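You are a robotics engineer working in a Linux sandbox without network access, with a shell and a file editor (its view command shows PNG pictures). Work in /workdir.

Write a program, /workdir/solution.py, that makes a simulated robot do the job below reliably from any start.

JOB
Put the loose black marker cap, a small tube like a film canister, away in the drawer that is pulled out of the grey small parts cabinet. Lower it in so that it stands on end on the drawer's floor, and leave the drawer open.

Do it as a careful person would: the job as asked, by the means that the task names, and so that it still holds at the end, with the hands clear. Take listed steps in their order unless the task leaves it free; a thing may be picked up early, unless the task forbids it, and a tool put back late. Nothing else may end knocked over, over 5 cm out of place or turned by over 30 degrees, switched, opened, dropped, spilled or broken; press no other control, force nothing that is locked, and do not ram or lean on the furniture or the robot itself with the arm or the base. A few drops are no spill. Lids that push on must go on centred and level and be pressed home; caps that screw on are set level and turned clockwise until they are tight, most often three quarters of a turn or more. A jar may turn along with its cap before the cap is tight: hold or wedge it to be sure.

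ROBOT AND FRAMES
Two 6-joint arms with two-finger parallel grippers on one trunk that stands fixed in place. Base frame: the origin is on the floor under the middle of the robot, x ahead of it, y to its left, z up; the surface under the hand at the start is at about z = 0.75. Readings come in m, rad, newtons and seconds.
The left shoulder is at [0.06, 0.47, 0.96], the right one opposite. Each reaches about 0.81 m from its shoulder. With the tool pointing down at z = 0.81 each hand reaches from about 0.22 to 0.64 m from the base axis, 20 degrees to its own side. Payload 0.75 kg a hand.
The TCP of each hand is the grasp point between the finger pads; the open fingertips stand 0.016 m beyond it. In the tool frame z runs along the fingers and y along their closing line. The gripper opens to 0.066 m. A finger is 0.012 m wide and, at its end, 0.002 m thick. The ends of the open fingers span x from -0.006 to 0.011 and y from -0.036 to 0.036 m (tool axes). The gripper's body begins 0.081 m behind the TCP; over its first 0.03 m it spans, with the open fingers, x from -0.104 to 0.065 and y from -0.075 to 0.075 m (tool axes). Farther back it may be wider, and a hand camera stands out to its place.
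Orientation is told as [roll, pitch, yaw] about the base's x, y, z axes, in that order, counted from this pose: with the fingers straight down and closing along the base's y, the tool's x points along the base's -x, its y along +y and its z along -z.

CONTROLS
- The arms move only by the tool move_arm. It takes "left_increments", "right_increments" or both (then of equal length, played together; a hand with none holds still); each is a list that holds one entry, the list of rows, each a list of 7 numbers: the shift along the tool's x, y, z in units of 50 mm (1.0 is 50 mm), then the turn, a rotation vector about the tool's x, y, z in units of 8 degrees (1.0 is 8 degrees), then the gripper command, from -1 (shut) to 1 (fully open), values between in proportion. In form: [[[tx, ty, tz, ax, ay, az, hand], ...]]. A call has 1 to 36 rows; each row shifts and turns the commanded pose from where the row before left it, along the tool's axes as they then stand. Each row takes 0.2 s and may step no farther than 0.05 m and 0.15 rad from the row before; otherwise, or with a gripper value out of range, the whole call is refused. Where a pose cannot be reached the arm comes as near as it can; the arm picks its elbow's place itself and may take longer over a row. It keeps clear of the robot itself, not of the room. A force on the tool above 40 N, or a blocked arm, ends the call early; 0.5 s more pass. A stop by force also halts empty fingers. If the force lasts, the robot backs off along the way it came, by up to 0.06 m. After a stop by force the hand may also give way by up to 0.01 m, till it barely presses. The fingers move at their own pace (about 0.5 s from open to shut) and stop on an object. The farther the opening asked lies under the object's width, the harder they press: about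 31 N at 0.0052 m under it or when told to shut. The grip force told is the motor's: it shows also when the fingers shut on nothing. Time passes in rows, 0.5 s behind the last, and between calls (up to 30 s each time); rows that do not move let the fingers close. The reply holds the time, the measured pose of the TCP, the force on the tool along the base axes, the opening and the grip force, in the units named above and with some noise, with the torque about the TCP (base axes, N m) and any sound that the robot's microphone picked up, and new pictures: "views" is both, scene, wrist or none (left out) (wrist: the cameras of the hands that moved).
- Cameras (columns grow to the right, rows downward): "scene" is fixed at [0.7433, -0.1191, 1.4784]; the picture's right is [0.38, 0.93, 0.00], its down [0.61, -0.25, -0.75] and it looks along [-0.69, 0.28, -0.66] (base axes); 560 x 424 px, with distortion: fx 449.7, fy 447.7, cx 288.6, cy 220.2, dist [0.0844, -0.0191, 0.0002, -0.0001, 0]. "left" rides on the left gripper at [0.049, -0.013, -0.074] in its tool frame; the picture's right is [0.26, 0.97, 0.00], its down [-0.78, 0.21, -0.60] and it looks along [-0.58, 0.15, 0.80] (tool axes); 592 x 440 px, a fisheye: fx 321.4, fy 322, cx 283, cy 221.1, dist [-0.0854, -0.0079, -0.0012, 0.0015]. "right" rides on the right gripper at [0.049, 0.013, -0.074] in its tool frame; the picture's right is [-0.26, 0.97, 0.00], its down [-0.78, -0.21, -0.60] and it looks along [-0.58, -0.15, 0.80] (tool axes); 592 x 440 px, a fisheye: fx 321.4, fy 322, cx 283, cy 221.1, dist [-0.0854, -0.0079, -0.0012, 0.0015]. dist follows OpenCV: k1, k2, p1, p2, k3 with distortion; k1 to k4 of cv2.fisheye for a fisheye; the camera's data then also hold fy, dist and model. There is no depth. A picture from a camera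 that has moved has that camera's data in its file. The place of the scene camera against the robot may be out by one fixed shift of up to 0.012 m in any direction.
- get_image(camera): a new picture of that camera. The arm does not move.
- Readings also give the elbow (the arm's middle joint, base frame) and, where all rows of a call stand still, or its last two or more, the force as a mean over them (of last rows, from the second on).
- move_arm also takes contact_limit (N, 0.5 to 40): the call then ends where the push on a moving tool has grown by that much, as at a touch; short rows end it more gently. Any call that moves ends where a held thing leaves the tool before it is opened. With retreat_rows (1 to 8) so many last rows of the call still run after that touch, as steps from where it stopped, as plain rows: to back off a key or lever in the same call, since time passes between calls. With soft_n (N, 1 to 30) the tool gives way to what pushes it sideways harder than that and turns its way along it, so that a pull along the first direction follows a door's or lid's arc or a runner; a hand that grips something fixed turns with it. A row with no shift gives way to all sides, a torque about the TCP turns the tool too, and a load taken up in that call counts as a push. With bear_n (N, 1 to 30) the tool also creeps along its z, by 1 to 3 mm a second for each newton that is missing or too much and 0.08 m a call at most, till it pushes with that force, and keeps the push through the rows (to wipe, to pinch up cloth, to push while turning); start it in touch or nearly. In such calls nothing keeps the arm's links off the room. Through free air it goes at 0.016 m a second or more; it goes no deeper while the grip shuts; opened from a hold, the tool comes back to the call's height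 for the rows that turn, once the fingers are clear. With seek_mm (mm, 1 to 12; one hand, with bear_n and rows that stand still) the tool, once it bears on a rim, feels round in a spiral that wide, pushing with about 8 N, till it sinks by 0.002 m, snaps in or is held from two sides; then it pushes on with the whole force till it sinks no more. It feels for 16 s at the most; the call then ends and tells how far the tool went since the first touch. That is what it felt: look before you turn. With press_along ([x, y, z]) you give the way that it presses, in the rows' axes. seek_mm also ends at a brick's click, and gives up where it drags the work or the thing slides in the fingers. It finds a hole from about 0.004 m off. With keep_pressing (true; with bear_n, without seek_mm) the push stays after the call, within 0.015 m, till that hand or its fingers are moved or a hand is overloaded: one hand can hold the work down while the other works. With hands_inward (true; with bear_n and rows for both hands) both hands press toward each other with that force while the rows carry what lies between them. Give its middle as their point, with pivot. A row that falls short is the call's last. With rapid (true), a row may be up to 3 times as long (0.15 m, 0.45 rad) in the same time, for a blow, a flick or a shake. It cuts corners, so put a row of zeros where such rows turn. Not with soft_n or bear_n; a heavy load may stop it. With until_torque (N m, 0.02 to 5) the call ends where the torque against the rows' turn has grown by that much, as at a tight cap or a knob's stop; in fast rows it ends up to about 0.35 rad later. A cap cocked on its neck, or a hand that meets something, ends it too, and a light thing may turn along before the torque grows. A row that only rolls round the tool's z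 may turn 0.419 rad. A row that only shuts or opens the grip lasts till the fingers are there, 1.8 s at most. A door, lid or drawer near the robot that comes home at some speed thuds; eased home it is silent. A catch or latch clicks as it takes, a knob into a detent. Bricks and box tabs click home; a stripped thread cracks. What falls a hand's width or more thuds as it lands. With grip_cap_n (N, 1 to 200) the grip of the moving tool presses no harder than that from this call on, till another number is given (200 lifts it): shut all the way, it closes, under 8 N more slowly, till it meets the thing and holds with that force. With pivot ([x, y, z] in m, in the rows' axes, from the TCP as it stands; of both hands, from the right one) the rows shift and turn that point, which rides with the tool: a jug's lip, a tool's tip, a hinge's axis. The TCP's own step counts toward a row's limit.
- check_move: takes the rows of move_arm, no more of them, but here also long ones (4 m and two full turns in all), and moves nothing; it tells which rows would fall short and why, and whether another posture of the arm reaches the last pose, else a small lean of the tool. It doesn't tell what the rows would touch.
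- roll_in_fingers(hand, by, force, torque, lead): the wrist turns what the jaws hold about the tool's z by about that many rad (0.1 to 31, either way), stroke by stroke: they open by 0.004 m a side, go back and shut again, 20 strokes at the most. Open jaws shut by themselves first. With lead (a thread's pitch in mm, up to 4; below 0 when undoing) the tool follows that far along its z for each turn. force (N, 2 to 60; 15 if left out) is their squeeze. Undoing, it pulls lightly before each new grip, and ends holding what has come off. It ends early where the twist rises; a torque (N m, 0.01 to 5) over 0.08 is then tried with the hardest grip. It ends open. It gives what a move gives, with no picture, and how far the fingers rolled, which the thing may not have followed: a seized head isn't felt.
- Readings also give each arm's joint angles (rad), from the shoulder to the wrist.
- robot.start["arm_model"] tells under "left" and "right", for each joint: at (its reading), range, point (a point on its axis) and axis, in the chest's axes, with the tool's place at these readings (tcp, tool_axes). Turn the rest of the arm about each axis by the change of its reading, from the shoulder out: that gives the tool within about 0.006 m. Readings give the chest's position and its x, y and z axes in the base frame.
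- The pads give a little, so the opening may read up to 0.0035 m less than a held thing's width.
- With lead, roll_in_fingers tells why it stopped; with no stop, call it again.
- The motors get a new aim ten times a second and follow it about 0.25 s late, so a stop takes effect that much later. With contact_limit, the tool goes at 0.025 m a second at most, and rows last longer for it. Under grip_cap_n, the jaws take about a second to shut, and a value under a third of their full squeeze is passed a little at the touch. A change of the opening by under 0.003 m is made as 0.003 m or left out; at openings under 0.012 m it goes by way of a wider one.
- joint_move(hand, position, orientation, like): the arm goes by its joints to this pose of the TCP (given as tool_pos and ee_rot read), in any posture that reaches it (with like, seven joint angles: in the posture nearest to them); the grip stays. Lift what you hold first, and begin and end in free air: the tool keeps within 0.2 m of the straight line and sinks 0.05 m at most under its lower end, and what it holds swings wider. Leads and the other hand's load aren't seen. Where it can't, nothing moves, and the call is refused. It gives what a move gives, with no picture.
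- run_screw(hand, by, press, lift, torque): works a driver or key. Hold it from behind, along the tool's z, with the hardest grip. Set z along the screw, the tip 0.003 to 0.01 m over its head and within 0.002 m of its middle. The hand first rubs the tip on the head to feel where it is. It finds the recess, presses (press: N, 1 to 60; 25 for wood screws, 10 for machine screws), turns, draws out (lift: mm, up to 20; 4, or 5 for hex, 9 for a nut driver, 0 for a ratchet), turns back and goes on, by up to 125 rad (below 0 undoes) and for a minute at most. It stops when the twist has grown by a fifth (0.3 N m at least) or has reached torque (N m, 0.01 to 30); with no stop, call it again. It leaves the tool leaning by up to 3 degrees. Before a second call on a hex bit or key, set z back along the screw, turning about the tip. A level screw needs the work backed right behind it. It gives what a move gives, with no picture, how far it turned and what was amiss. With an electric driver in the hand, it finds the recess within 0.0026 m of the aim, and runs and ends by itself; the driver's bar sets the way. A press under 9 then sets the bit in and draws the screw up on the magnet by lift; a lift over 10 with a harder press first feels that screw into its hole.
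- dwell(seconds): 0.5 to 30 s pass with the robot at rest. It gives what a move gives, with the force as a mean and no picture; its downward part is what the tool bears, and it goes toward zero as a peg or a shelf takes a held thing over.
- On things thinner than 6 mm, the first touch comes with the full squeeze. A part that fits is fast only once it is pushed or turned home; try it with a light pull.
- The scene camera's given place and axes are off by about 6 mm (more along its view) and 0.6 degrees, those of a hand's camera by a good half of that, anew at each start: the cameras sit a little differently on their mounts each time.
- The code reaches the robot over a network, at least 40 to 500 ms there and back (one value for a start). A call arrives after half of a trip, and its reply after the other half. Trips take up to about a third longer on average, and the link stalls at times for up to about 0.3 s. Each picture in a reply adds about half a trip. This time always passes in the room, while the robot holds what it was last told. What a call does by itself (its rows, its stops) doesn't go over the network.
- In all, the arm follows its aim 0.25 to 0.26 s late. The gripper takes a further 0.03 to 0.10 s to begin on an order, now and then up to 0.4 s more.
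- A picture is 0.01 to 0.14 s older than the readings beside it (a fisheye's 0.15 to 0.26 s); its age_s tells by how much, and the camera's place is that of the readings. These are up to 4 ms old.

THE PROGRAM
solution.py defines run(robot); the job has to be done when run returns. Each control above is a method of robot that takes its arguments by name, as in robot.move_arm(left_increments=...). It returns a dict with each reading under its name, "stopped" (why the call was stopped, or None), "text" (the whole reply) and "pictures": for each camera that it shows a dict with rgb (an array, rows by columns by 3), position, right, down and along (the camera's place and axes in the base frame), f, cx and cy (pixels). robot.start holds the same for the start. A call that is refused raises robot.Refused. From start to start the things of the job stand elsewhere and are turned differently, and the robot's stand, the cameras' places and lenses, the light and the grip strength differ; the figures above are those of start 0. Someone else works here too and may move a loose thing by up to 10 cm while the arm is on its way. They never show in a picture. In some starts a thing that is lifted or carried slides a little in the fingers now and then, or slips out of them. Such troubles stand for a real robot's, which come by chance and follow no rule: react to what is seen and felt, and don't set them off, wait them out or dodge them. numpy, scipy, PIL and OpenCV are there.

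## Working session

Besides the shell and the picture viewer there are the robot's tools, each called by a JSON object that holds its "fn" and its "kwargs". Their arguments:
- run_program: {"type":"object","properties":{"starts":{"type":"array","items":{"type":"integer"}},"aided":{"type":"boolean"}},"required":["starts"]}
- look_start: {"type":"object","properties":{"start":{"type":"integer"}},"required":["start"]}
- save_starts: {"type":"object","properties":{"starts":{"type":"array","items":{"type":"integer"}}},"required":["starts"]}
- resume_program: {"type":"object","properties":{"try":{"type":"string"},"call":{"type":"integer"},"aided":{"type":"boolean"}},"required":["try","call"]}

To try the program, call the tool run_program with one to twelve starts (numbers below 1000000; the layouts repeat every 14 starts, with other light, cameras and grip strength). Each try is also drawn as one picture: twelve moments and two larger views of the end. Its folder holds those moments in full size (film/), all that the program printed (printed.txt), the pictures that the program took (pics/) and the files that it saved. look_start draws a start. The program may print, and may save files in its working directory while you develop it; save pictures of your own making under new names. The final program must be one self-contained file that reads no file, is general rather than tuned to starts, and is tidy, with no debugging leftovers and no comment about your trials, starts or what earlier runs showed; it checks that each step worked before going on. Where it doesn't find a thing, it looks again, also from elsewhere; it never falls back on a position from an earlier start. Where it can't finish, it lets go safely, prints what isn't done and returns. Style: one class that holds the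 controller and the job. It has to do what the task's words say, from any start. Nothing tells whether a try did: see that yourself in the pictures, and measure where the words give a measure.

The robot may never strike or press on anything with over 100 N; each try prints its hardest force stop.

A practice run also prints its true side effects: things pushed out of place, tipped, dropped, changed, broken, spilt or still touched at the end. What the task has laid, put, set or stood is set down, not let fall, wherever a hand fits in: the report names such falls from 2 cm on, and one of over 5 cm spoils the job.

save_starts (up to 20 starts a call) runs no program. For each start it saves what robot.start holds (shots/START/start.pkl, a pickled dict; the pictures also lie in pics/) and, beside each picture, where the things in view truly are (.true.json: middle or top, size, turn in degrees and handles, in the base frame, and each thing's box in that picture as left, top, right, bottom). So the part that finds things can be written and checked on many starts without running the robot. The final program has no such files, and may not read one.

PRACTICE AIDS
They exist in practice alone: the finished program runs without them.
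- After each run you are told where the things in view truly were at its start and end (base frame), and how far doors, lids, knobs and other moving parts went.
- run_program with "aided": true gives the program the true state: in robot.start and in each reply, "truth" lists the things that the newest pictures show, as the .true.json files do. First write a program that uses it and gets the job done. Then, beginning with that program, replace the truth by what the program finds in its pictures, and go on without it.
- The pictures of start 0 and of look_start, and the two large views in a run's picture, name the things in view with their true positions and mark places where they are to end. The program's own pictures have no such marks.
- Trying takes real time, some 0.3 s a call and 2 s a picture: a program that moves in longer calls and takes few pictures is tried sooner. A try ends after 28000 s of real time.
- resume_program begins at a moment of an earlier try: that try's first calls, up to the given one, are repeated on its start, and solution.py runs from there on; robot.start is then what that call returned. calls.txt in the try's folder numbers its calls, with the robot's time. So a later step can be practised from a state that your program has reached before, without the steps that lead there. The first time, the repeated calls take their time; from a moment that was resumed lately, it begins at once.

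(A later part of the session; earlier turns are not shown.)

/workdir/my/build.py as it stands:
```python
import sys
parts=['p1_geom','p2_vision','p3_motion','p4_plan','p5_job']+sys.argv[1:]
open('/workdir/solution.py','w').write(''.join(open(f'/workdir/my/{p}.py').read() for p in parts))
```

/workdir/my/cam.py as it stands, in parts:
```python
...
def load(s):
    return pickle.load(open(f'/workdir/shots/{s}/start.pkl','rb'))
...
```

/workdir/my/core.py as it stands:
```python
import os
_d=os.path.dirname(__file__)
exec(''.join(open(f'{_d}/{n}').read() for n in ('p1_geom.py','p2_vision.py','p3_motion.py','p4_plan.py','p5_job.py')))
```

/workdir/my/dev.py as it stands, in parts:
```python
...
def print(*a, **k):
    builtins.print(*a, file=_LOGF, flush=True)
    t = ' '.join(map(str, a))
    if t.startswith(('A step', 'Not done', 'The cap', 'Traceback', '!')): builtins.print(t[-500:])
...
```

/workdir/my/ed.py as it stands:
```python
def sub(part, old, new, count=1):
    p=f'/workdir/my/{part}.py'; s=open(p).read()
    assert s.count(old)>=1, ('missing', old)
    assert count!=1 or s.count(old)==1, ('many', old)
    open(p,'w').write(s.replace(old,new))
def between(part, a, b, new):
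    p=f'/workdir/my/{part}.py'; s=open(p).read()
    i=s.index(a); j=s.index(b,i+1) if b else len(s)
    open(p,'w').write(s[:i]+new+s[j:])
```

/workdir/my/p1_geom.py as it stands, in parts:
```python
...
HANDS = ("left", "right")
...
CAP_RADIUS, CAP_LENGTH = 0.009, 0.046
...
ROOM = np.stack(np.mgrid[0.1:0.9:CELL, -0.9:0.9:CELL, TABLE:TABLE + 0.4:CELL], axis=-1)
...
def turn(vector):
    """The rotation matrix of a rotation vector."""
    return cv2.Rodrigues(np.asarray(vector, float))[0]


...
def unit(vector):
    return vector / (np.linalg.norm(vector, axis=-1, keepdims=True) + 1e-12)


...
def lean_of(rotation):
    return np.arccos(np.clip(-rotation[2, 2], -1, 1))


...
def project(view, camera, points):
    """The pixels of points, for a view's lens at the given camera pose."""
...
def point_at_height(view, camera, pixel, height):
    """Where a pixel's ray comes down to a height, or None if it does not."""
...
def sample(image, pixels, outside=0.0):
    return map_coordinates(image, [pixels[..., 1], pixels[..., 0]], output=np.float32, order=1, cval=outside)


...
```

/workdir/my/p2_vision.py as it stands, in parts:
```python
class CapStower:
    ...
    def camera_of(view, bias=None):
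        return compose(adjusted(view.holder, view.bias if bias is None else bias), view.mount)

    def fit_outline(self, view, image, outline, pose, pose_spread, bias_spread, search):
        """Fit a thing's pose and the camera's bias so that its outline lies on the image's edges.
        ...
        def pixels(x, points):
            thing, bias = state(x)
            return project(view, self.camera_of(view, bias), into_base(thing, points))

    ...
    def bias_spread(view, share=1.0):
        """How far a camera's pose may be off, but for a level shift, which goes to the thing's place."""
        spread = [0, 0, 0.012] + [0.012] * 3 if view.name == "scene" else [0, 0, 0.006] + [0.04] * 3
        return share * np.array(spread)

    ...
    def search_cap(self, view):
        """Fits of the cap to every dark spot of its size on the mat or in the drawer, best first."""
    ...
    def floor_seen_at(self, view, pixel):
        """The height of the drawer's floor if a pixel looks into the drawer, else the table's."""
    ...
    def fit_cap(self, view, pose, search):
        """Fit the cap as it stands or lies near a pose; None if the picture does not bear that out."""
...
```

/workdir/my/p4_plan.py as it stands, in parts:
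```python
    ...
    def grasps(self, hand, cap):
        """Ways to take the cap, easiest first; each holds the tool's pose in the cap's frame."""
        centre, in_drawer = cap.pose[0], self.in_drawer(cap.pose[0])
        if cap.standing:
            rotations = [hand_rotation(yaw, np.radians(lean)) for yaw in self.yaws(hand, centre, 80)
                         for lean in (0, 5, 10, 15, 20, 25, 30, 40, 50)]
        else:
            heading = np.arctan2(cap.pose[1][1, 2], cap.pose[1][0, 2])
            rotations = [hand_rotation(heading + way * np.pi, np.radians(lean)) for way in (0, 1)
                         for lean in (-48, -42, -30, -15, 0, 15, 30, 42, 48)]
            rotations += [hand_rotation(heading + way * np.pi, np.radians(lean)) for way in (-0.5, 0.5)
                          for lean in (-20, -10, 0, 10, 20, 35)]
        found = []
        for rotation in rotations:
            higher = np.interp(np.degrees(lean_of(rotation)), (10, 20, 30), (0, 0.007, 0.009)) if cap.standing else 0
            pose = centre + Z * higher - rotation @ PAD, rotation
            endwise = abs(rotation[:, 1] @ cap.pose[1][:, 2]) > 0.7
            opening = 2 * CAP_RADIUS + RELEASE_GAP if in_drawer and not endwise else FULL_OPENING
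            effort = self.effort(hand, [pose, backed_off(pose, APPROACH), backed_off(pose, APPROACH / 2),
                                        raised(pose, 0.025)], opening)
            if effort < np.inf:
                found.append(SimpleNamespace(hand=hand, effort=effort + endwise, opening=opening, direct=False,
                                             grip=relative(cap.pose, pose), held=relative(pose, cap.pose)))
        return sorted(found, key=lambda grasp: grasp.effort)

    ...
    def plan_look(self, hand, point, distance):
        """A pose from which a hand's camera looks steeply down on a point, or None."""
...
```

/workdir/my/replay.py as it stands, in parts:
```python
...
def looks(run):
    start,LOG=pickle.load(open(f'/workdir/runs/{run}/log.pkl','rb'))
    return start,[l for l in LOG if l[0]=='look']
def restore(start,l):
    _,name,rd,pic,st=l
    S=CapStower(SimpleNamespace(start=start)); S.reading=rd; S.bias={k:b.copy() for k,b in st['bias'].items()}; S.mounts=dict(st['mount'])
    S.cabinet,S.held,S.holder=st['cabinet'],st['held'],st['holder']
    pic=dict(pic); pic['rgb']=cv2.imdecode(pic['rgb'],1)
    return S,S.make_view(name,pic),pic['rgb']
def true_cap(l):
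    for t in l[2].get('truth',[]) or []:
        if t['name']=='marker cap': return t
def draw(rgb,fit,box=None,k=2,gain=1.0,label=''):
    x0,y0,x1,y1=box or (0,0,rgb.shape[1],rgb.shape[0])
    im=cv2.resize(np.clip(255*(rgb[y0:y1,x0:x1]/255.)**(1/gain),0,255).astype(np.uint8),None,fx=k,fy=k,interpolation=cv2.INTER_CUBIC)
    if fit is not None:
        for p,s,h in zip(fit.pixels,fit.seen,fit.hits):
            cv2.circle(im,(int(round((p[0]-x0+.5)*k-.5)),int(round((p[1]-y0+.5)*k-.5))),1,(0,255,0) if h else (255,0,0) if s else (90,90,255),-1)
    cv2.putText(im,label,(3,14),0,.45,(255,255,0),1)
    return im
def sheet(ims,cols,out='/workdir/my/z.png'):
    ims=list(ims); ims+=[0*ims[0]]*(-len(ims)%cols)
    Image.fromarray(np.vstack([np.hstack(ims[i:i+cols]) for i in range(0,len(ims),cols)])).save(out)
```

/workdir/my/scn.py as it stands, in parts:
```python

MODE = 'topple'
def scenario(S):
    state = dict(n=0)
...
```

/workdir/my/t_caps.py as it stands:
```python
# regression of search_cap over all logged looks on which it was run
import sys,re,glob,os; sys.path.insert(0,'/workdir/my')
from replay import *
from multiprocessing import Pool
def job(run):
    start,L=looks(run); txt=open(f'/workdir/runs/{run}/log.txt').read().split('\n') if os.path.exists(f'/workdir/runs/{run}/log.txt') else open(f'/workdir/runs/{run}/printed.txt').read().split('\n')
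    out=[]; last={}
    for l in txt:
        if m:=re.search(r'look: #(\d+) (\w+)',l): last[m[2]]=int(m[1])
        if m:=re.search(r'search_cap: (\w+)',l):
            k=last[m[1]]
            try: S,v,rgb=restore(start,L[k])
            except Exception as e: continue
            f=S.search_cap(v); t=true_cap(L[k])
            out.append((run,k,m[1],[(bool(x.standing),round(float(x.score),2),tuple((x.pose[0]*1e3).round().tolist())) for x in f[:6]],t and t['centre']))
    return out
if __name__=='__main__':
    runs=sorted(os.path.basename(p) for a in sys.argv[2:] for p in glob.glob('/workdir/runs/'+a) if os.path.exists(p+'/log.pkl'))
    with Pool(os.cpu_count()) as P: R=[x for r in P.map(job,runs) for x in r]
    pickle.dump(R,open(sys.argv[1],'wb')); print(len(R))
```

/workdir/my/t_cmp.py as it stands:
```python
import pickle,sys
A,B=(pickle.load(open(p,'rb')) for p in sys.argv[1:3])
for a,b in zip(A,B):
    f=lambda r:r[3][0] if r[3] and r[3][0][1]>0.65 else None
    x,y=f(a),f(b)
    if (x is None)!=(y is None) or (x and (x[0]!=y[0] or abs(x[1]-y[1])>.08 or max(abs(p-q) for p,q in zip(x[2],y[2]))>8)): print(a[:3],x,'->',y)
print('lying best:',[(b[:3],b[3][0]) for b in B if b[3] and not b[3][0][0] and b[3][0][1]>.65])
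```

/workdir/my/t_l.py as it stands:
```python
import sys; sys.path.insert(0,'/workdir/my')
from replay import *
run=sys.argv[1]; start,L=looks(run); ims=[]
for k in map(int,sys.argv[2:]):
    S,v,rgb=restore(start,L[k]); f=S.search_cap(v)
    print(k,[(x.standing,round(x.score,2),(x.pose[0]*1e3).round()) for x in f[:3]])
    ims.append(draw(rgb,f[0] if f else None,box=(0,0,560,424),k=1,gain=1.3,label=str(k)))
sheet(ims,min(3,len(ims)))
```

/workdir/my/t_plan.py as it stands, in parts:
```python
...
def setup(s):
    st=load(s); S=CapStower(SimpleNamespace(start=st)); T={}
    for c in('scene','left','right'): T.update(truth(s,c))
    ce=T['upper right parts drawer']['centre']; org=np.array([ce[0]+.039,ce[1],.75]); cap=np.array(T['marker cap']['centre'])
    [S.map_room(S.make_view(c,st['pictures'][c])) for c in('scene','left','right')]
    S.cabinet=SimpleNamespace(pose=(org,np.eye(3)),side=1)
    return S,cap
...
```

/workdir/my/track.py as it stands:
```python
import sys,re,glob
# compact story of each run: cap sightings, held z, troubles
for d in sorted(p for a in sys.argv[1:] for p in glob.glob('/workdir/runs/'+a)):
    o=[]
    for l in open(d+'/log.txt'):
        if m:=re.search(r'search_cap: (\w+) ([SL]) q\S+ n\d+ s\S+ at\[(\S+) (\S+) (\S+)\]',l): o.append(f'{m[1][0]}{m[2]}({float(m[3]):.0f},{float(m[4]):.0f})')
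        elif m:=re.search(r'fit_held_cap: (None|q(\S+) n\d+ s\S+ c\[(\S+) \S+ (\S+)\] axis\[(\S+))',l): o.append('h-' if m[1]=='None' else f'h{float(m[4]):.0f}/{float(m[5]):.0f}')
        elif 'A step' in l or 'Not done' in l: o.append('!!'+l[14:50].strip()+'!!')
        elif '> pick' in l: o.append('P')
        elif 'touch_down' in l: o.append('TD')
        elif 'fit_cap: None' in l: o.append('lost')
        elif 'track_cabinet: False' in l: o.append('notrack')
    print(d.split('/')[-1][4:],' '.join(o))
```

View /workdir/my/z.png

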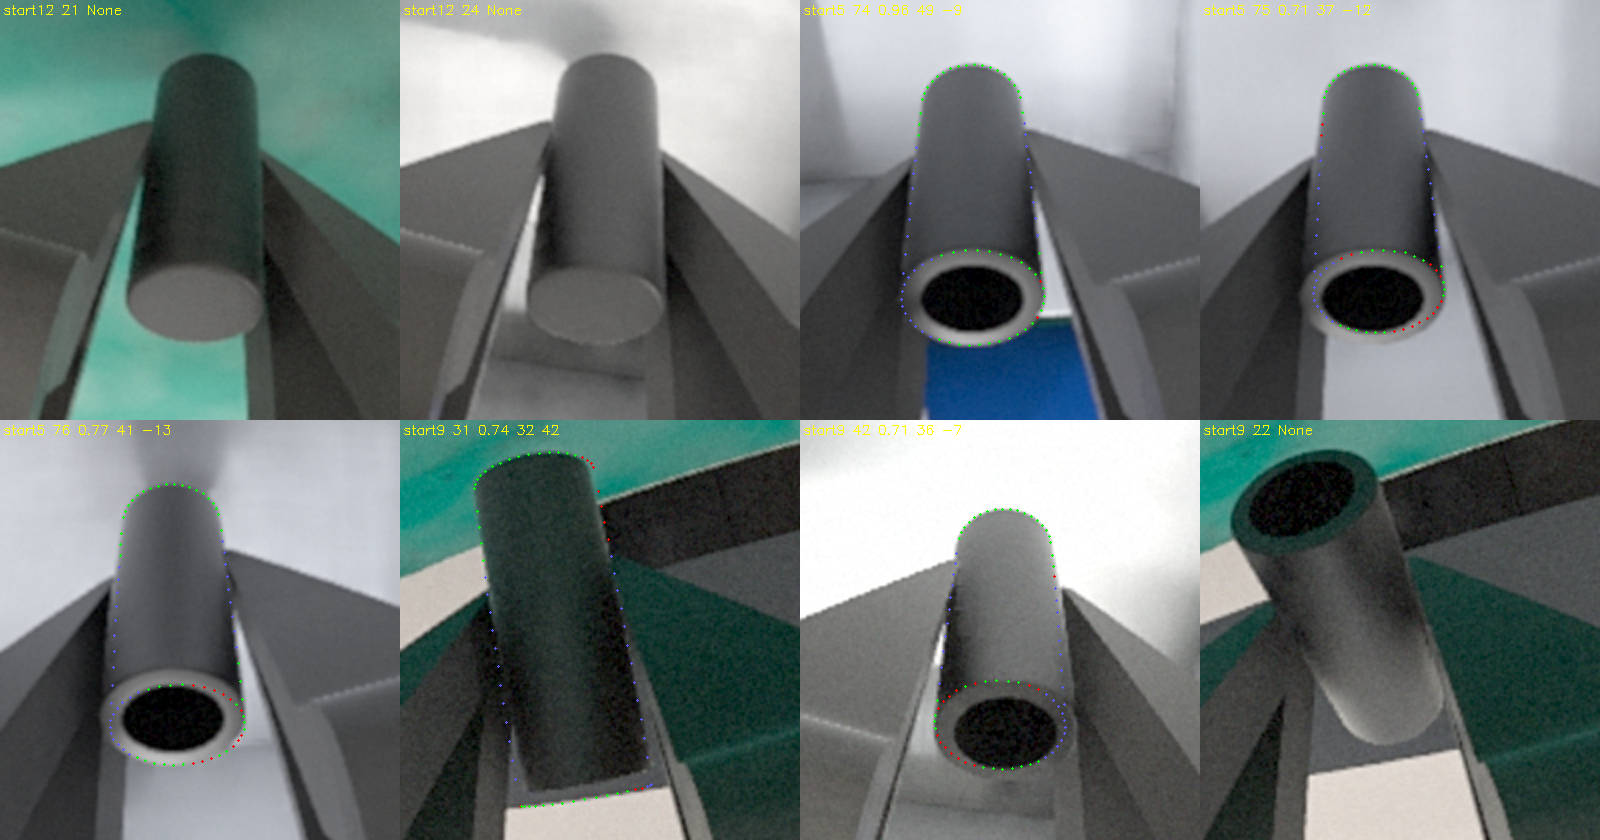

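```bash
cd /workdir; n=$(grep -n -m1 'touch_down' runs/012_start5/log.txt | cut -d: -f1); sed -n "$((n)),$((n+75))p" runs/012_start5/log.txt | grep -E 'look:|search_cap|plan_grasp|>' | sed -E 's/ rot.* others/ others/; s/TRUE//' | cut -c1-130 | head -40
```

```text
101   set_fingers: right 0.038 -> 0.0379 0.0N at[270.3 -155.7 769.9]  [0.269, -0.151, 0.759] tilt 90 (0.0s)
104 > inspect_cap right
115   set_fingers: right 0.066 -> 0.0658 0.0N at[259.7 -168.0 913.7]  [0.269, -0.151, 0.759] tilt 90 (0.0s)
115   look: #24 right w0.0658  [0.269, -0.151, 0.759] tilt 90 (0.1s)
115   search_cap: right L q0.93 n67 s1.8 at[269.1 -145.6 759.0] others  (0.3s)
115   plan_grasp: right e2.18 direct False toolz[-29.2 60.2 -74.3] x[-32.5 66.8 66.9] (0.3s)
115 > inspect_cap right
118   look: #25 right w0.0658  [0.269, -0.151, 0.759] tilt 90 (0.1s)
118   search_cap: right none (0.6s)
118 > find_cap
118   look: #26 scene  [0.269, -0.151, 0.759] tilt 90 (0.1s)
118   look: #27 left w0.0659  [0.269, -0.151, 0.759] tilt 90 (0.1s)
118   look: #28 right w0.0658  [0.269, -0.151, 0.759] tilt 90 (0.1s)
118   search_cap: scene none (1.1s)
118   search_cap: left none (0.2s)
118   search_cap: right L q0.94 n66 s2.1 at[269.1 -147.6 759.0] others  (0.5s)
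118   plan_grasp: right e2.17 direct False toolz[-29.6 60.0 -74.3] x[-32.9 66.6 66.9] (0.3s)
118 > inspect_cap right
124   look: #29 right w0.0658  [0.269, -0.151, 0.759] tilt 90 (0.1s)
124   search_cap: right none (0.6s)
124 > find_cap
124   look: #30 scene  [0.269, -0.151, 0.759] tilt 90 (0.1s)
124   look: #31 left w0.0659  [0.269, -0.151, 0.759] tilt 90 (0.1s)
124   look: #32 right w0.0658  [0.269, -0.151, 0.759] tilt 90 (0.1s)
124   search_cap: scene none (1.7s)
124   search_cap: left none (0.2s)
124   search_cap: right none (0.5s)
141   look: #33 left w0.0659  [0.269, -0.151, 0.759] tilt 90 (0.1s)
141   look: #34 scene  [0.269, -0.151, 0.759] tilt 90 (0.1s)
141   search_cap: left L q0.86 n60 s1.3 at[270.9 -165.9 759.0] others L0.83 (0.8s)
141   search_cap: scene none (1.7s)
154   look: #35 right w0.0658  [0.269, -0.151, 0.759] tilt 90 (0.1s)
154   look: #36 scene  [0.269, -0.151, 0.759] tilt 90 (0.1s)
154   search_cap: right L q0.99 n71 s1.3 at[268.4 -142.9 759.0] others L0.94 (0.5s)
154   search_cap: scene none (1.1s)
169   look: #37 left w0.0659  [0.269, -0.151, 0.759] tilt 90 (0.1s)
169   look: #38 scene  [0.269, -0.151, 0.759] tilt 90 (0.1s)
169   search_cap: left none (0.6s)
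169   search_cap: scene none (1.8s)
182   look: #39 right w0.0658  [0.269, -0.151, 0.759] tilt 90 (0.1s)
```

```bash
cd /workdir; python3 my/t_l.py 012_start5 24 25 29
```

```text
24 [(np.False_, np.float64(0.89), array([ 269., -146.,  759.]))]
25 []
29 []
```

View /workdir/my/z.png

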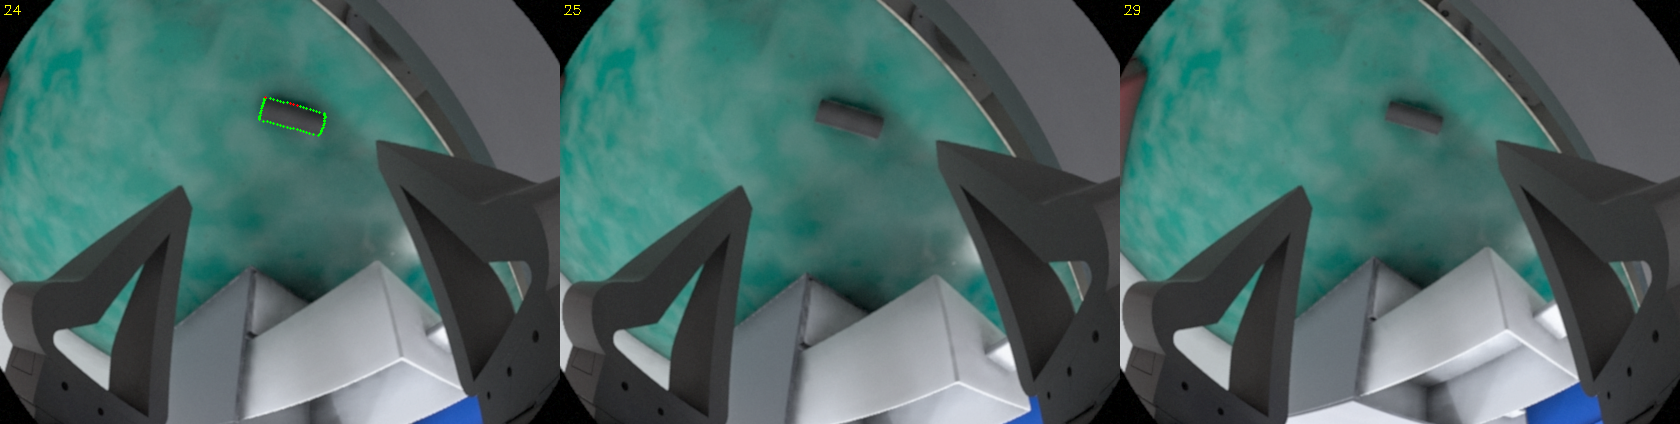

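```bash
cd /workdir; cat > my/t_x.py <<'E'
import sys; sys.path.insert(0,'/workdir/my')
from replay import *
np.set_printoptions(precision=2)
for run,k,px,yaw in (('012_start5',25,(290,118),-1.1),('012_start5',29,(294,116),-1.1),('012_start9',53,None,0)):
    start,L=looks(run); S,v,rgb=restore(start,L[k])
    p=np.array([.269,-.146,.759]) if px else np.array([.305,-.006,.759])
    fit=S.fit_outline(v,v.lightness,cap_outline,(p,turn(Z*(yaw if px else .07))@turn(Y*np.pi/2)),[.02,.02,0,.5,0,0],S.bias_spread(v,.5),30)
    middle = fit.pixels.mean(axis=0)
    outside = fit.pixels + unit(fit.pixels - middle) * (3 + 0.3 * np.ptp(fit.pixels, axis=0).min())
    outside = outside[sample(v.clear, outside) > 0.99]
    ins=sample(v.lightness, middle + 0.5 * (fit.pixels - middle)); ar=sample(v.lightness,outside)
    print(k,fit.quality,np.percentile(ins,[10,35,50]),np.percentile(ar,[10,25,50]),sample(v.mat,outside).mean(),sample(np.maximum(v.mat,v.pale),outside).mean(),sample(v.mat, middle + 0.5 * (fit.pixels - middle)).mean(), rgb[int(middle[1]),int(middle[0])], rgb[int(outside[0,1]),int(outside[0,0])])
sheet([draw(rgb,fit,k=1)],1)
E
python3 my/t_x.py
```

```text
25 0.9444444444444444 [32.82 37.05 47.03] [109.18 111.83 123.59] 1.0 1.0 0.0 [46 46 47] [32 71 65]
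29 0.9583333333333334 [34.32 38.92 50.12] [114.15 117.09 129.42] 1.0 1.0 0.0 [48 49 49] [35 73 67]
53 0.43548387096774194 [62.15 64.43 65.97] [59.75 60.88 67.63] 0.45840207 0.45840207 0.0 [66 65 63] [61 59 57]
```

View /workdir/my/z.png

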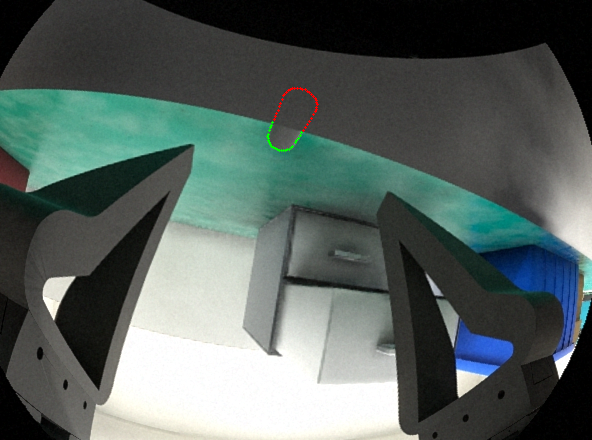

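```bash
cd /workdir; python3 - <<'E'
import sys; sys.path.insert(0,'/workdir/my')
from ed import *
between('p2_vision','        count, _, stats, middles','    def floor_seen_at','''        _, labels, stats, middles = cv2.connectedComponentsWithStats(dark)
        fits = []
        for label, middle in enumerate(middles[1:], 1):
            floor = self.floor_seen_at(view, middle)
            point = point_at_height(view, camera, middle, floor + CAP_RADIUS)
            if point is None or not (0.1 < point[0] < 0.95 and abs(point[1]) < 0.85):
                continue
            side_on = 2 * CAP_RADIUS * CAP_LENGTH * (view.focal[0] / np.linalg.norm(point - camera[0])) ** 2
            if not 0.15 < stats[label, cv2.CC_STAT_AREA] / side_on < 2.5:
                continue
            guesses = [(point_at_height(view, camera, middle, floor + CAP_LENGTH / 2 + above) - Z * above, np.eye(3))
                       for above in (0, CAP_LENGTH / 2)]
            lengthwise = np.linalg.eigh(np.cov(np.nonzero(labels == label)[::-1]))[1][:, 1]
            onward = point_at_height(view, camera, middle + lengthwise, floor + CAP_RADIUS)
            heading = 0 if onward is None else np.arctan2(onward[1] - point[1], onward[0] - point[0])
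            guesses += [(point, turn(Z * (heading + off)) @ turn(Y * np.pi / 2)) for off in (0, -0.4, 0.4)]
            fits += [self.fit_cap(view, guess, 8) for guess in guesses]
        return sorted(filter(None, fits), key=lambda fit: -fit.score)

''')
E
export OMP_NUM_THREADS=1 OPENBLAS_NUM_THREADS=1; python3 my/t_caps.py /tmp/after2.pkl '008*' '009*'; python3 my/t_cmp.py /tmp/after.pkl /tmp/after2.pkl; python3 my/t_caps.py /tmp/ly.pkl '011*' '012*'; python3 - <<'E'
import pickle,numpy as np
R=pickle.load(open('/tmp/ly.pkl','rb')); n=0
for run,k,cam,f,t in R:
    if t is None: 
        if f and f[0][1]>.7: print('unseen?',run,k,cam,f[0])
        continue
    st=abs(t[2]-.773)<.003 or abs(t[2]-.868)<.003
    ok=f and f[0][1]>.7 and f[0][0]==st and np.linalg.norm(np.array(f[0][2])-np.array(t)*1e3)<50
    n+=bool(ok)
    if not ok and cam!='scene' and (not f or f[0][1]>.7): print(run[2:],k,cam,f[:1],t)
print(n,len(R))
E
```

```text
136
lying best: [(('008_start18', 5, 'left'), (False, 0.69, (435.0, -368.0, 759.0))), (('008_start19', 5, 'left'), (False, 0.99, (369.0, -257.0, 759.0))), (('008_start20', 4, 'scene'), (False, 0.99, (344.0, -155.0, 759.0))), (('009_start29', 6, 'right'), (False, 0.83, (487.0, -51.0, 759.0))), (('009_start31', 5, 'left'), (False, 0.99, (428.0, -216.0, 759.0)))]
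207
1_start0 5 left [] [0.37, -0.059, 0.773]
1_start0 6 right [(False, 0.95, (418.0, -33.0, 759.0))] [0.37, -0.059, 0.773]
1_start0 92 left [] [0.274, -0.045, 0.759]
1_start1 5 left [] [0.469, -0.06, 0.773]
1_start1 6 right [] [0.469, -0.06, 0.773]
1_start1 14 left [] [0.466, -0.063, 0.759]
1_start5 5 left [(False, 0.99, (371.0, -248.0, 759.0))] [0.37, -0.233, 0.773]
1_start5 14 left [] [0.376, -0.231, 0.759]
1_start7 5 left [] [0.417, -0.11, 0.773]
2_start0 5 left [] [0.37, -0.059, 0.773]
2_start0 14 left [] [0.464, -0.096, 0.759]
2_start0 15 right [] [0.464, -0.096, 0.759]
2_start0 16 left [] [0.464, -0.096, 0.759]
2_start3 14 left [] [0.415, -0.21, 0.759]
2_start5 5 left [(False, 0.99, (371.0, -249.0, 759.0))] [0.37, -0.233, 0.773]
2_start5 14 left [] [0.371, -0.234, 0.759]
2_start5 27 left [] [0.269, -0.151, 0.759]
2_start5 31 left [] [0.269, -0.151, 0.759]
2_start5 37 left [] [0.269, -0.151, 0.759]
2_start5 39 right [] [0.269, -0.151, 0.759]
2_start5 41 left [] [0.269, -0.151, 0.759]
2_start5 45 left [] [0.269, -0.151, 0.759]
2_start5 51 right [] [0.269, -0.151, 0.759]
2_start5 54 left [] [0.269, -0.151, 0.759]
2_start5 55 right [] [0.269, -0.151, 0.759]
2_start9 5 left [] [0.455, -0.11, 0.773]
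2_start9 6 right [(False, 0.92, (488.0, -85.0, 759.0))] [0.455, -0.11, 0.773]
2_start9 14 left [] [0.46, -0.12, 0.759]
unseen? 012_start9 33 right (True, 0.98, (273.0, -23.0, 773.0))
unseen? 012_start9 34 left (True, 0.98, (279.0, -33.0, 773.0))
2_start9 55 left [] [0.304, -0.008, 0.759]
154 207
```

```bash
cd /workdir; cat > my/t_l.py <<'E'
import sys; sys.path.insert(0,'/workdir/my')
from replay import *
ims=[]
for a in sys.argv[1:]:
    run,ks=a.split(':'); start,L=looks(run)
    for k in map(int,ks.split(',')):
        S,v,rgb=restore(start,L[k]); f=S.search_cap(v); t=true_cap(L[k])
        im=draw(rgb,f[0] if f else None,box=(0,0,560,424),k=1,gain=1.3,label=f'{run[4:]} {k} '+(f"{'S' if f[0].standing else 'L'}{f[0].score:.2f}" if f else ''))
        if t: cv2.circle(im,tuple(project(v,S.camera_of(v),np.array(t['centre'])).round().astype(int).tolist()),35,(255,255,0),1)
        ims.append(cv2.resize(im,None,fx=.75,fy=.75,interpolation=cv2.INTER_AREA))
sheet(ims,min(4,len(ims)))
E
python3 my/t_l.py 012_start0:13,14,15,16 012_start5:39,45,51,55
```

```text
(no output)
```

View /workdir/my/z.png

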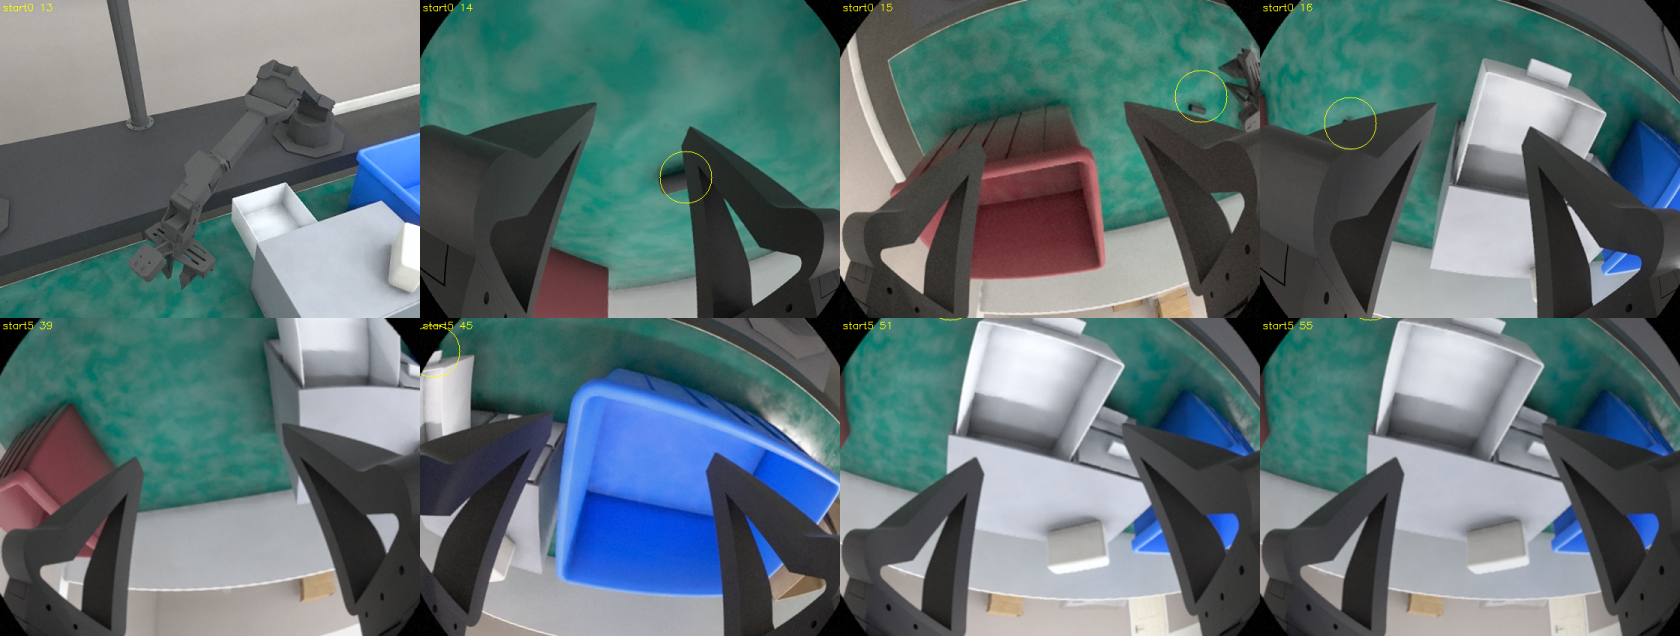

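```bash
cd /workdir; cat > my/t_moved.py <<'E'
import sys; sys.path.insert(0,'/workdir/my')
from t_plan import *
from multiprocessing import Pool
def job(s):
    S,c=setup(s); S.seen['mat'][...,0]|=(ROOM[:,:,0,0]<.5)&(abs(ROOM[:,:,0,1])<.3); o=f'{s:2} cap {c[:2]} '
    for a in range(0,360,45):
        p=c+turn(Z*np.radians(a))@X*.1
        g=[g for h in HANDS for g in S.grasps(h,SimpleNamespace(pose=(p,np.eye(3)),standing=True))]
        if not g: o+=f' {a}:NONE'; continue
        g=min(g,key=lambda g:g.effort); look=S.plan_look(g.hand,p,.14)
        o+=f' {a}:{g.hand[0]}{g.effort:.1f}/{np.degrees(lean_of(g.grip[1])):.0f}'+('' if look else '(nolook)')
    return o
if __name__=='__main__':
    with Pool(2) as P: print('\n'.join(P.map(job,range(14))))
E
export OMP_NUM_THREADS=1 OPENBLAS_NUM_THREADS=1; python3 my/t_moved.py; python3 my/build.py dev scn
```

```text
 0 cap [ 0.37  -0.059]  0:r0.2/15 45:r0.5/25 90:r0.8/30 135:l0.2/0 180:r0.5/0 225:r0.1/0 270:r0.0/0 315:r0.0/0
 1 cap [ 0.469 -0.06 ]  0:r0.7/30 45:r1.1/40 90:r0.9/30 135:r0.4/15 180:r0.0/0 225:r0.0/0 270:r0.0/0 315:r0.2/15
 2 cap [ 0.37 -0.04]  0:r0.2/15 45:r0.6/25 90:r0.8/30 135:l0.2/0 180:r0.5/0 225:r0.1/0 270:r0.0/0 315:r0.0/0
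 3 cap [ 0.42  -0.202]  0:r0.0/5 45:r0.4/20 90:r1.1/30 135:r0.4/20 180:r0.1/0 225:r0.0/0 270:r0.0/0 315:r0.0/0
 4 cap [ 0.553 -0.06 ]  0:NONE 45:NONE 90:r2.0/40 135:r0.6/30 180:r0.1/10 225:r0.0/5 270:r0.2/15 315:r0.8/30
 5 cap [ 0.37  -0.233]  0:r0.0/0 45:r0.4/20 90:r1.4/30 135:r0.4/10 180:r0.5/0 225:r0.1/0 270:r0.3/0 315:r0.3/0
 6 cap [ 0.341 -0.16 ]  0:r0.0/0 45:r0.5/20 90:r1.1/30 135:r0.6/0 180:r0.6/0 225:r0.5/0 270:r0.0/0 315:r0.0/0
 7 cap [ 0.417 -0.11 ]  0:r0.2/15 45:r0.5/25 90:r0.8/30 135:r0.4/15 180:r0.1/0 225:r0.0/0 270:r0.0/0 315:r0.0/0
 8 cap [ 0.37  -0.122]  0:r0.0/5 45:r0.5/25 90:r1.0/30 135:r0.4/0 180:r0.5/0 225:r0.1/0 270:r0.0/0 315:r0.0/0
 9 cap [ 0.455 -0.11 ]  0:r0.3/20 45:r0.6/25 90:r0.8/30 135:r0.4/15 180:r0.0/0 225:r0.0/0 270:r0.0/0 315:r0.0/5
10 cap [ 0.37  -0.002]  0:r0.4/25 45:l0.7/0 90:r0.9/30 135:l0.3/0 180:r0.5/0 225:r0.1/0 270:r0.0/0 315:r0.1/5
11 cap [ 0.503 -0.11 ]  0:r0.7/30 45:r1.0/40 90:r0.9/30 135:r0.4/20 180:r0.0/0 225:r0.0/0 270:r0.0/0 315:r0.2/15
12 cap [ 0.433 -0.11 ]  0:r0.2/15 45:r0.5/25 90:r0.8/30 135:r0.4/15 180:r0.0/0 225:r0.0/0 270:r0.0/0 315:r0.0/5
13 cap [ 0.39 -0.11]  0:r0.1/10 45:r0.5/20 90:r0.8/30 135:r0.4/15 180:r0.2/0 225:r0.1/0 270:r0.0/0 315:r0.0/0
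```

{"fn": "run_program", "kwargs": {"starts": [0,9,4,12], "aided": true}}

```text
start 0: the program ran to its end; ended at 230 s after 113 calls; force stops 0; side effects: none; picture: runs/013_start0/film.png
truly, at the start (base frame, m): marker cap middle [0.37, -0.059, 0.773], turned 90.0 degrees; upper right parts drawer middle [0.371, 0.177, 0.865], slid to 0.13 (shut 0.0, open 0.14); white thermo-hygrometer middle [0.55, 0.316, 0.96], turned 132.0 degrees; upper left parts drawer middle [0.501, 0.325, 0.865], slid to 0.0 (shut 0.0, open 0.14); grey small parts cabinet middle [0.51, 0.251, 0.837], turned 90.0 degrees; lower right parts drawer middle [0.501, 0.177, 0.78], slid to 0.0 (shut 0.0, open 0.14); lower left parts drawer middle [0.501, 0.325, 0.78], slid to 0.0 (shut 0.0, open 0.14)
truly, at the end (base frame, m): marker cap middle [0.354, 0.179, 0.868], turned 124.0 degrees; upper right parts drawer middle [0.372, 0.177, 0.865], slid to 0.1293 (shut 0.0, open 0.14); white thermo-hygrometer middle [0.55, 0.316, 0.96], turned 132.0 degrees; upper left parts drawer middle [0.501, 0.325, 0.865], slid to 0.0 (shut 0.0, open 0.14); blue crate middle [0.42, 0.611, 0.852], turned 90.0 degrees; dark red crate middle [0.52, -0.53, 0.86], turned 90.0 degrees; grey small parts cabinet middle [0.51, 0.251, 0.837], turned 90.0 degrees; lower left parts drawer middle [0.501, 0.325, 0.78], slid to 0.0 (shut 0.0, open 0.14); lower right parts drawer middle [0.501, 0.177, 0.78], slid to 0.0 (shut 0.0, open 0.14)
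truly, parts that move: upper right parts drawer slides from 0 (shut) to 140 (open) mm: 130 at the start, 129.3 to 130 on the way, 129.3 at the end; upper left parts drawer slides from 0 (shut) to 140 (open) mm: 0 at the start, 0 to 0 on the way, 0 at the end; lower right parts drawer slides from 0 (shut) to 140 (open) mm: 0 at the start, 0 to 0 on the way, 0 at the end; lower left parts drawer slides from 0 (shut) to 140 (open) mm: 0 at the start, 0 to 0 on the way, 0 at the end
! TOPPLE left [368.9 -55.2 801.2] 242
A step failed: the cap is not in the fingers
The cap stands in the open drawer.

start 9: the program ran to its end; ended at 218 s after 108 calls; force stops 0; side effects: none; picture: runs/013_start9/film.png
truly, at the start (base frame, m): marker cap middle [0.455, -0.11, 0.773], turned 90.0 degrees; upper right parts drawer middle [0.456, 0.126, 0.865], slid to 0.13 (shut 0.0, open 0.14); white thermo-hygrometer middle [0.635, 0.265, 0.96], turned 132.0 degrees; upper left parts drawer middle [0.586, 0.274, 0.865], slid to 0.0 (shut 0.0, open 0.14); grey small parts cabinet middle [0.595, 0.2, 0.837], turned 90.0 degrees
truly, at the end (base frame, m): marker cap middle [0.427, 0.126, 0.868], turned -13.0 degrees; upper right parts drawer middle [0.457, 0.126, 0.865], slid to 0.1297 (shut 0.0, open 0.14); dark red crate middle [0.52, -0.53, 0.86], turned 90.0 degrees; blue crate middle [0.505, 0.56, 0.852], turned 90.0 degrees; white thermo-hygrometer middle [0.635, 0.265, 0.96], turned 132.0 degrees; upper left parts drawer middle [0.586, 0.274, 0.865], slid to 0.0 (shut 0.0, open 0.14)
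truly, parts that move: upper right parts drawer slides from 0 (shut) to 140 (open) mm: 130 at the start, 129.7 to 130.2 on the way, 129.7 at the end; upper left parts drawer slides from 0 (shut) to 140 (open) mm: 0 at the start, 0 to 0 on the way, 0 at the end; lower left parts drawer slides from 0 (shut) to 140 (open) mm: 0 at the start, 0 to 0 on the way, 0 at the end; lower right parts drawer slides from 0 (shut) to 140 (open) mm: 0 at the start, 0 to 0 on the way, 0 at the end
! TOPPLE right [453.7 -102.8 804.6] 248
A step failed: the cap is not in the fingers
The cap stands in the open drawer.

start 4: the program ran to its end; ended at 325 s after 161 calls; force stops 0; side effects: none; picture: runs/013_start4/film.png
truly, at the start (base frame, m): marker cap middle [0.553, -0.06, 0.773], turned 90.0 degrees; upper right parts drawer middle [0.554, 0.176, 0.865], slid to 0.13 (shut 0.0, open 0.14)
truly, at the end (base frame, m): marker cap middle [0.524, 0.175, 0.868], turned 89.0 degrees; upper right parts drawer middle [0.554, 0.176, 0.865], slid to 0.1302 (shut 0.0, open 0.14); dark red crate middle [0.52, -0.48, 0.86], turned 90.0 degrees
truly, parts that move: upper right parts drawer slides from 0 (shut) to 140 (open) mm: 130 at the start, 129.7 to 130.2 on the way, 130.2 at the end; upper left parts drawer slides from 0 (shut) to 140 (open) mm: 0 at the start, 0 to 0 on the way, 0 at the end; lower left parts drawer slides from 0 (shut) to 140 (open) mm: 0 at the start, 0 to 0 on the way, 0 at the end; lower right parts drawer slides from 0 (shut) to 140 (open) mm: 0 at the start, 0 to 0 on the way, 0 at the end
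! TOPPLE right [555.8 -67.7 816.9] 26
A step failed: the cap is not in the fingers
The cap stands in the open drawer.

start 12: the program ran to its end; ended at 262 s after 142 calls; force stops 0; side effects: none; picture: runs/013_start12/film.png
truly, at the start (base frame, m): marker cap middle [0.433, -0.11, 0.773], turned 90.0 degrees; upper right parts drawer middle [0.434, 0.126, 0.865], slid to 0.13 (shut 0.0, open 0.14); white thermo-hygrometer middle [0.613, 0.265, 0.96], turned 132.0 degrees; upper left parts drawer middle [0.564, 0.274, 0.865], slid to 0.0 (shut 0.0, open 0.14); grey small parts cabinet middle [0.573, 0.2, 0.837], turned 90.0 degrees
truly, at the end (base frame, m): marker cap middle [0.405, 0.125, 0.868], turned -110.0 degrees; upper right parts drawer middle [0.434, 0.126, 0.865], slid to 0.13 (shut 0.0, open 0.14); blue crate middle [0.483, 0.56, 0.852], turned 90.0 degrees; white thermo-hygrometer middle [0.613, 0.265, 0.96], turned 132.0 degrees; upper left parts drawer middle [0.564, 0.274, 0.865], slid to 0.0 (shut 0.0, open 0.14); dark red crate middle [0.62, -0.53, 0.86], turned 90.0 degrees; lower left parts drawer middle [0.564, 0.274, 0.78], slid to 0.0 (shut 0.0, open 0.14); grey small parts cabinet middle [0.573, 0.2, 0.837], turned 90.0 degrees
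truly, parts that move: upper right parts drawer slides from 0 (shut) to 140 (open) mm: 130 at the start, 130 to 130 on the way, 130 at the end; upper left parts drawer slides from 0 (shut) to 140 (open) mm: 0 at the start, 0 to 0 on the way, 0 at the end; lower left parts drawer slides from 0 (shut) to 140 (open) mm: 0 at the start, 0 to 0 on the way, 0 at the end; lower right parts drawer slides from 0 (shut) to 140 (open) mm: 0 at the start, 0 to 0 on the way, 0 at the end
! TOPPLE right [434.7 -103.1 799.8] 209
A step failed: the cap is not in the fingers
The cap stands in the open drawer.
```

```bash
cd /workdir; python3 my/track.py '013*' | cut -c1-500; python3 - <<'E'
import sys; sys.path.insert(0,'/workdir/my')
from ed import *
sub('p4_plan','(0, 5, 10, 15, 20, 25, 30, 40, 50)','(0, 5, 10, 15, 20, 25, 30, 38, 45, 52)')
sub('scn',"MODE = 'topple'\n","MODE = 'moved'\n")
E
python3 my/build.py dev scn
```

```text
start0 sS(364,-61) rL(418,-32) lS(371,-57) P !!the cap is not in the fingers!! lL(364,-48) rL(394,-60) rL(364,-40) P h13/-42 h14/-42 h14/-42 TD rS(330,2) lS(334,-6) P h13/-6 h15/-5 h18/-5 h17/-5 TD lS(358,180)
start12 rS(438,-112) rS(432,-104) P !!the cap is not in the fingers!! rL(400,-92) rL(401,-88) P h12/-57 h12/-57 h12/-57 TD rL(301,-26) rL(301,-25) P h10/-44 h11/-44 h11/-44 TD rS(305,-23) lS(302,-35) P h11/-5 h10/-4 h12/-5 h12/-5 TD lS(403,124)
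start4 sS(552,-62) rS(558,-63) P !!the cap is not in the fingers!! sS(574,-101) rL(584,-102) sL(581,-96) rL(592,-102) sL(581,-96) rL(583,-101) P h10/-1 h12/-1 h12/-1 TD rL(300,-1) lL(298,-11) P h11/-42 h11/-43 h12/-43 TD lS(271,-32) lS(271,-32) P h11/-10 h12/-9 h12/-9 h12/-9 TD lS(528,170)
start9 sS(456,-105) rL(490,-82) rS(454,-103) P !!the cap is not in the fingers!! rL(453,-99) rL(454,-98) P h11/43 h12/43 h12/44 TD rS(299,2) lS(305,-6) P h12/-6 h13/-6 h14/-7 h12/-6 TD lS(430,126)
```

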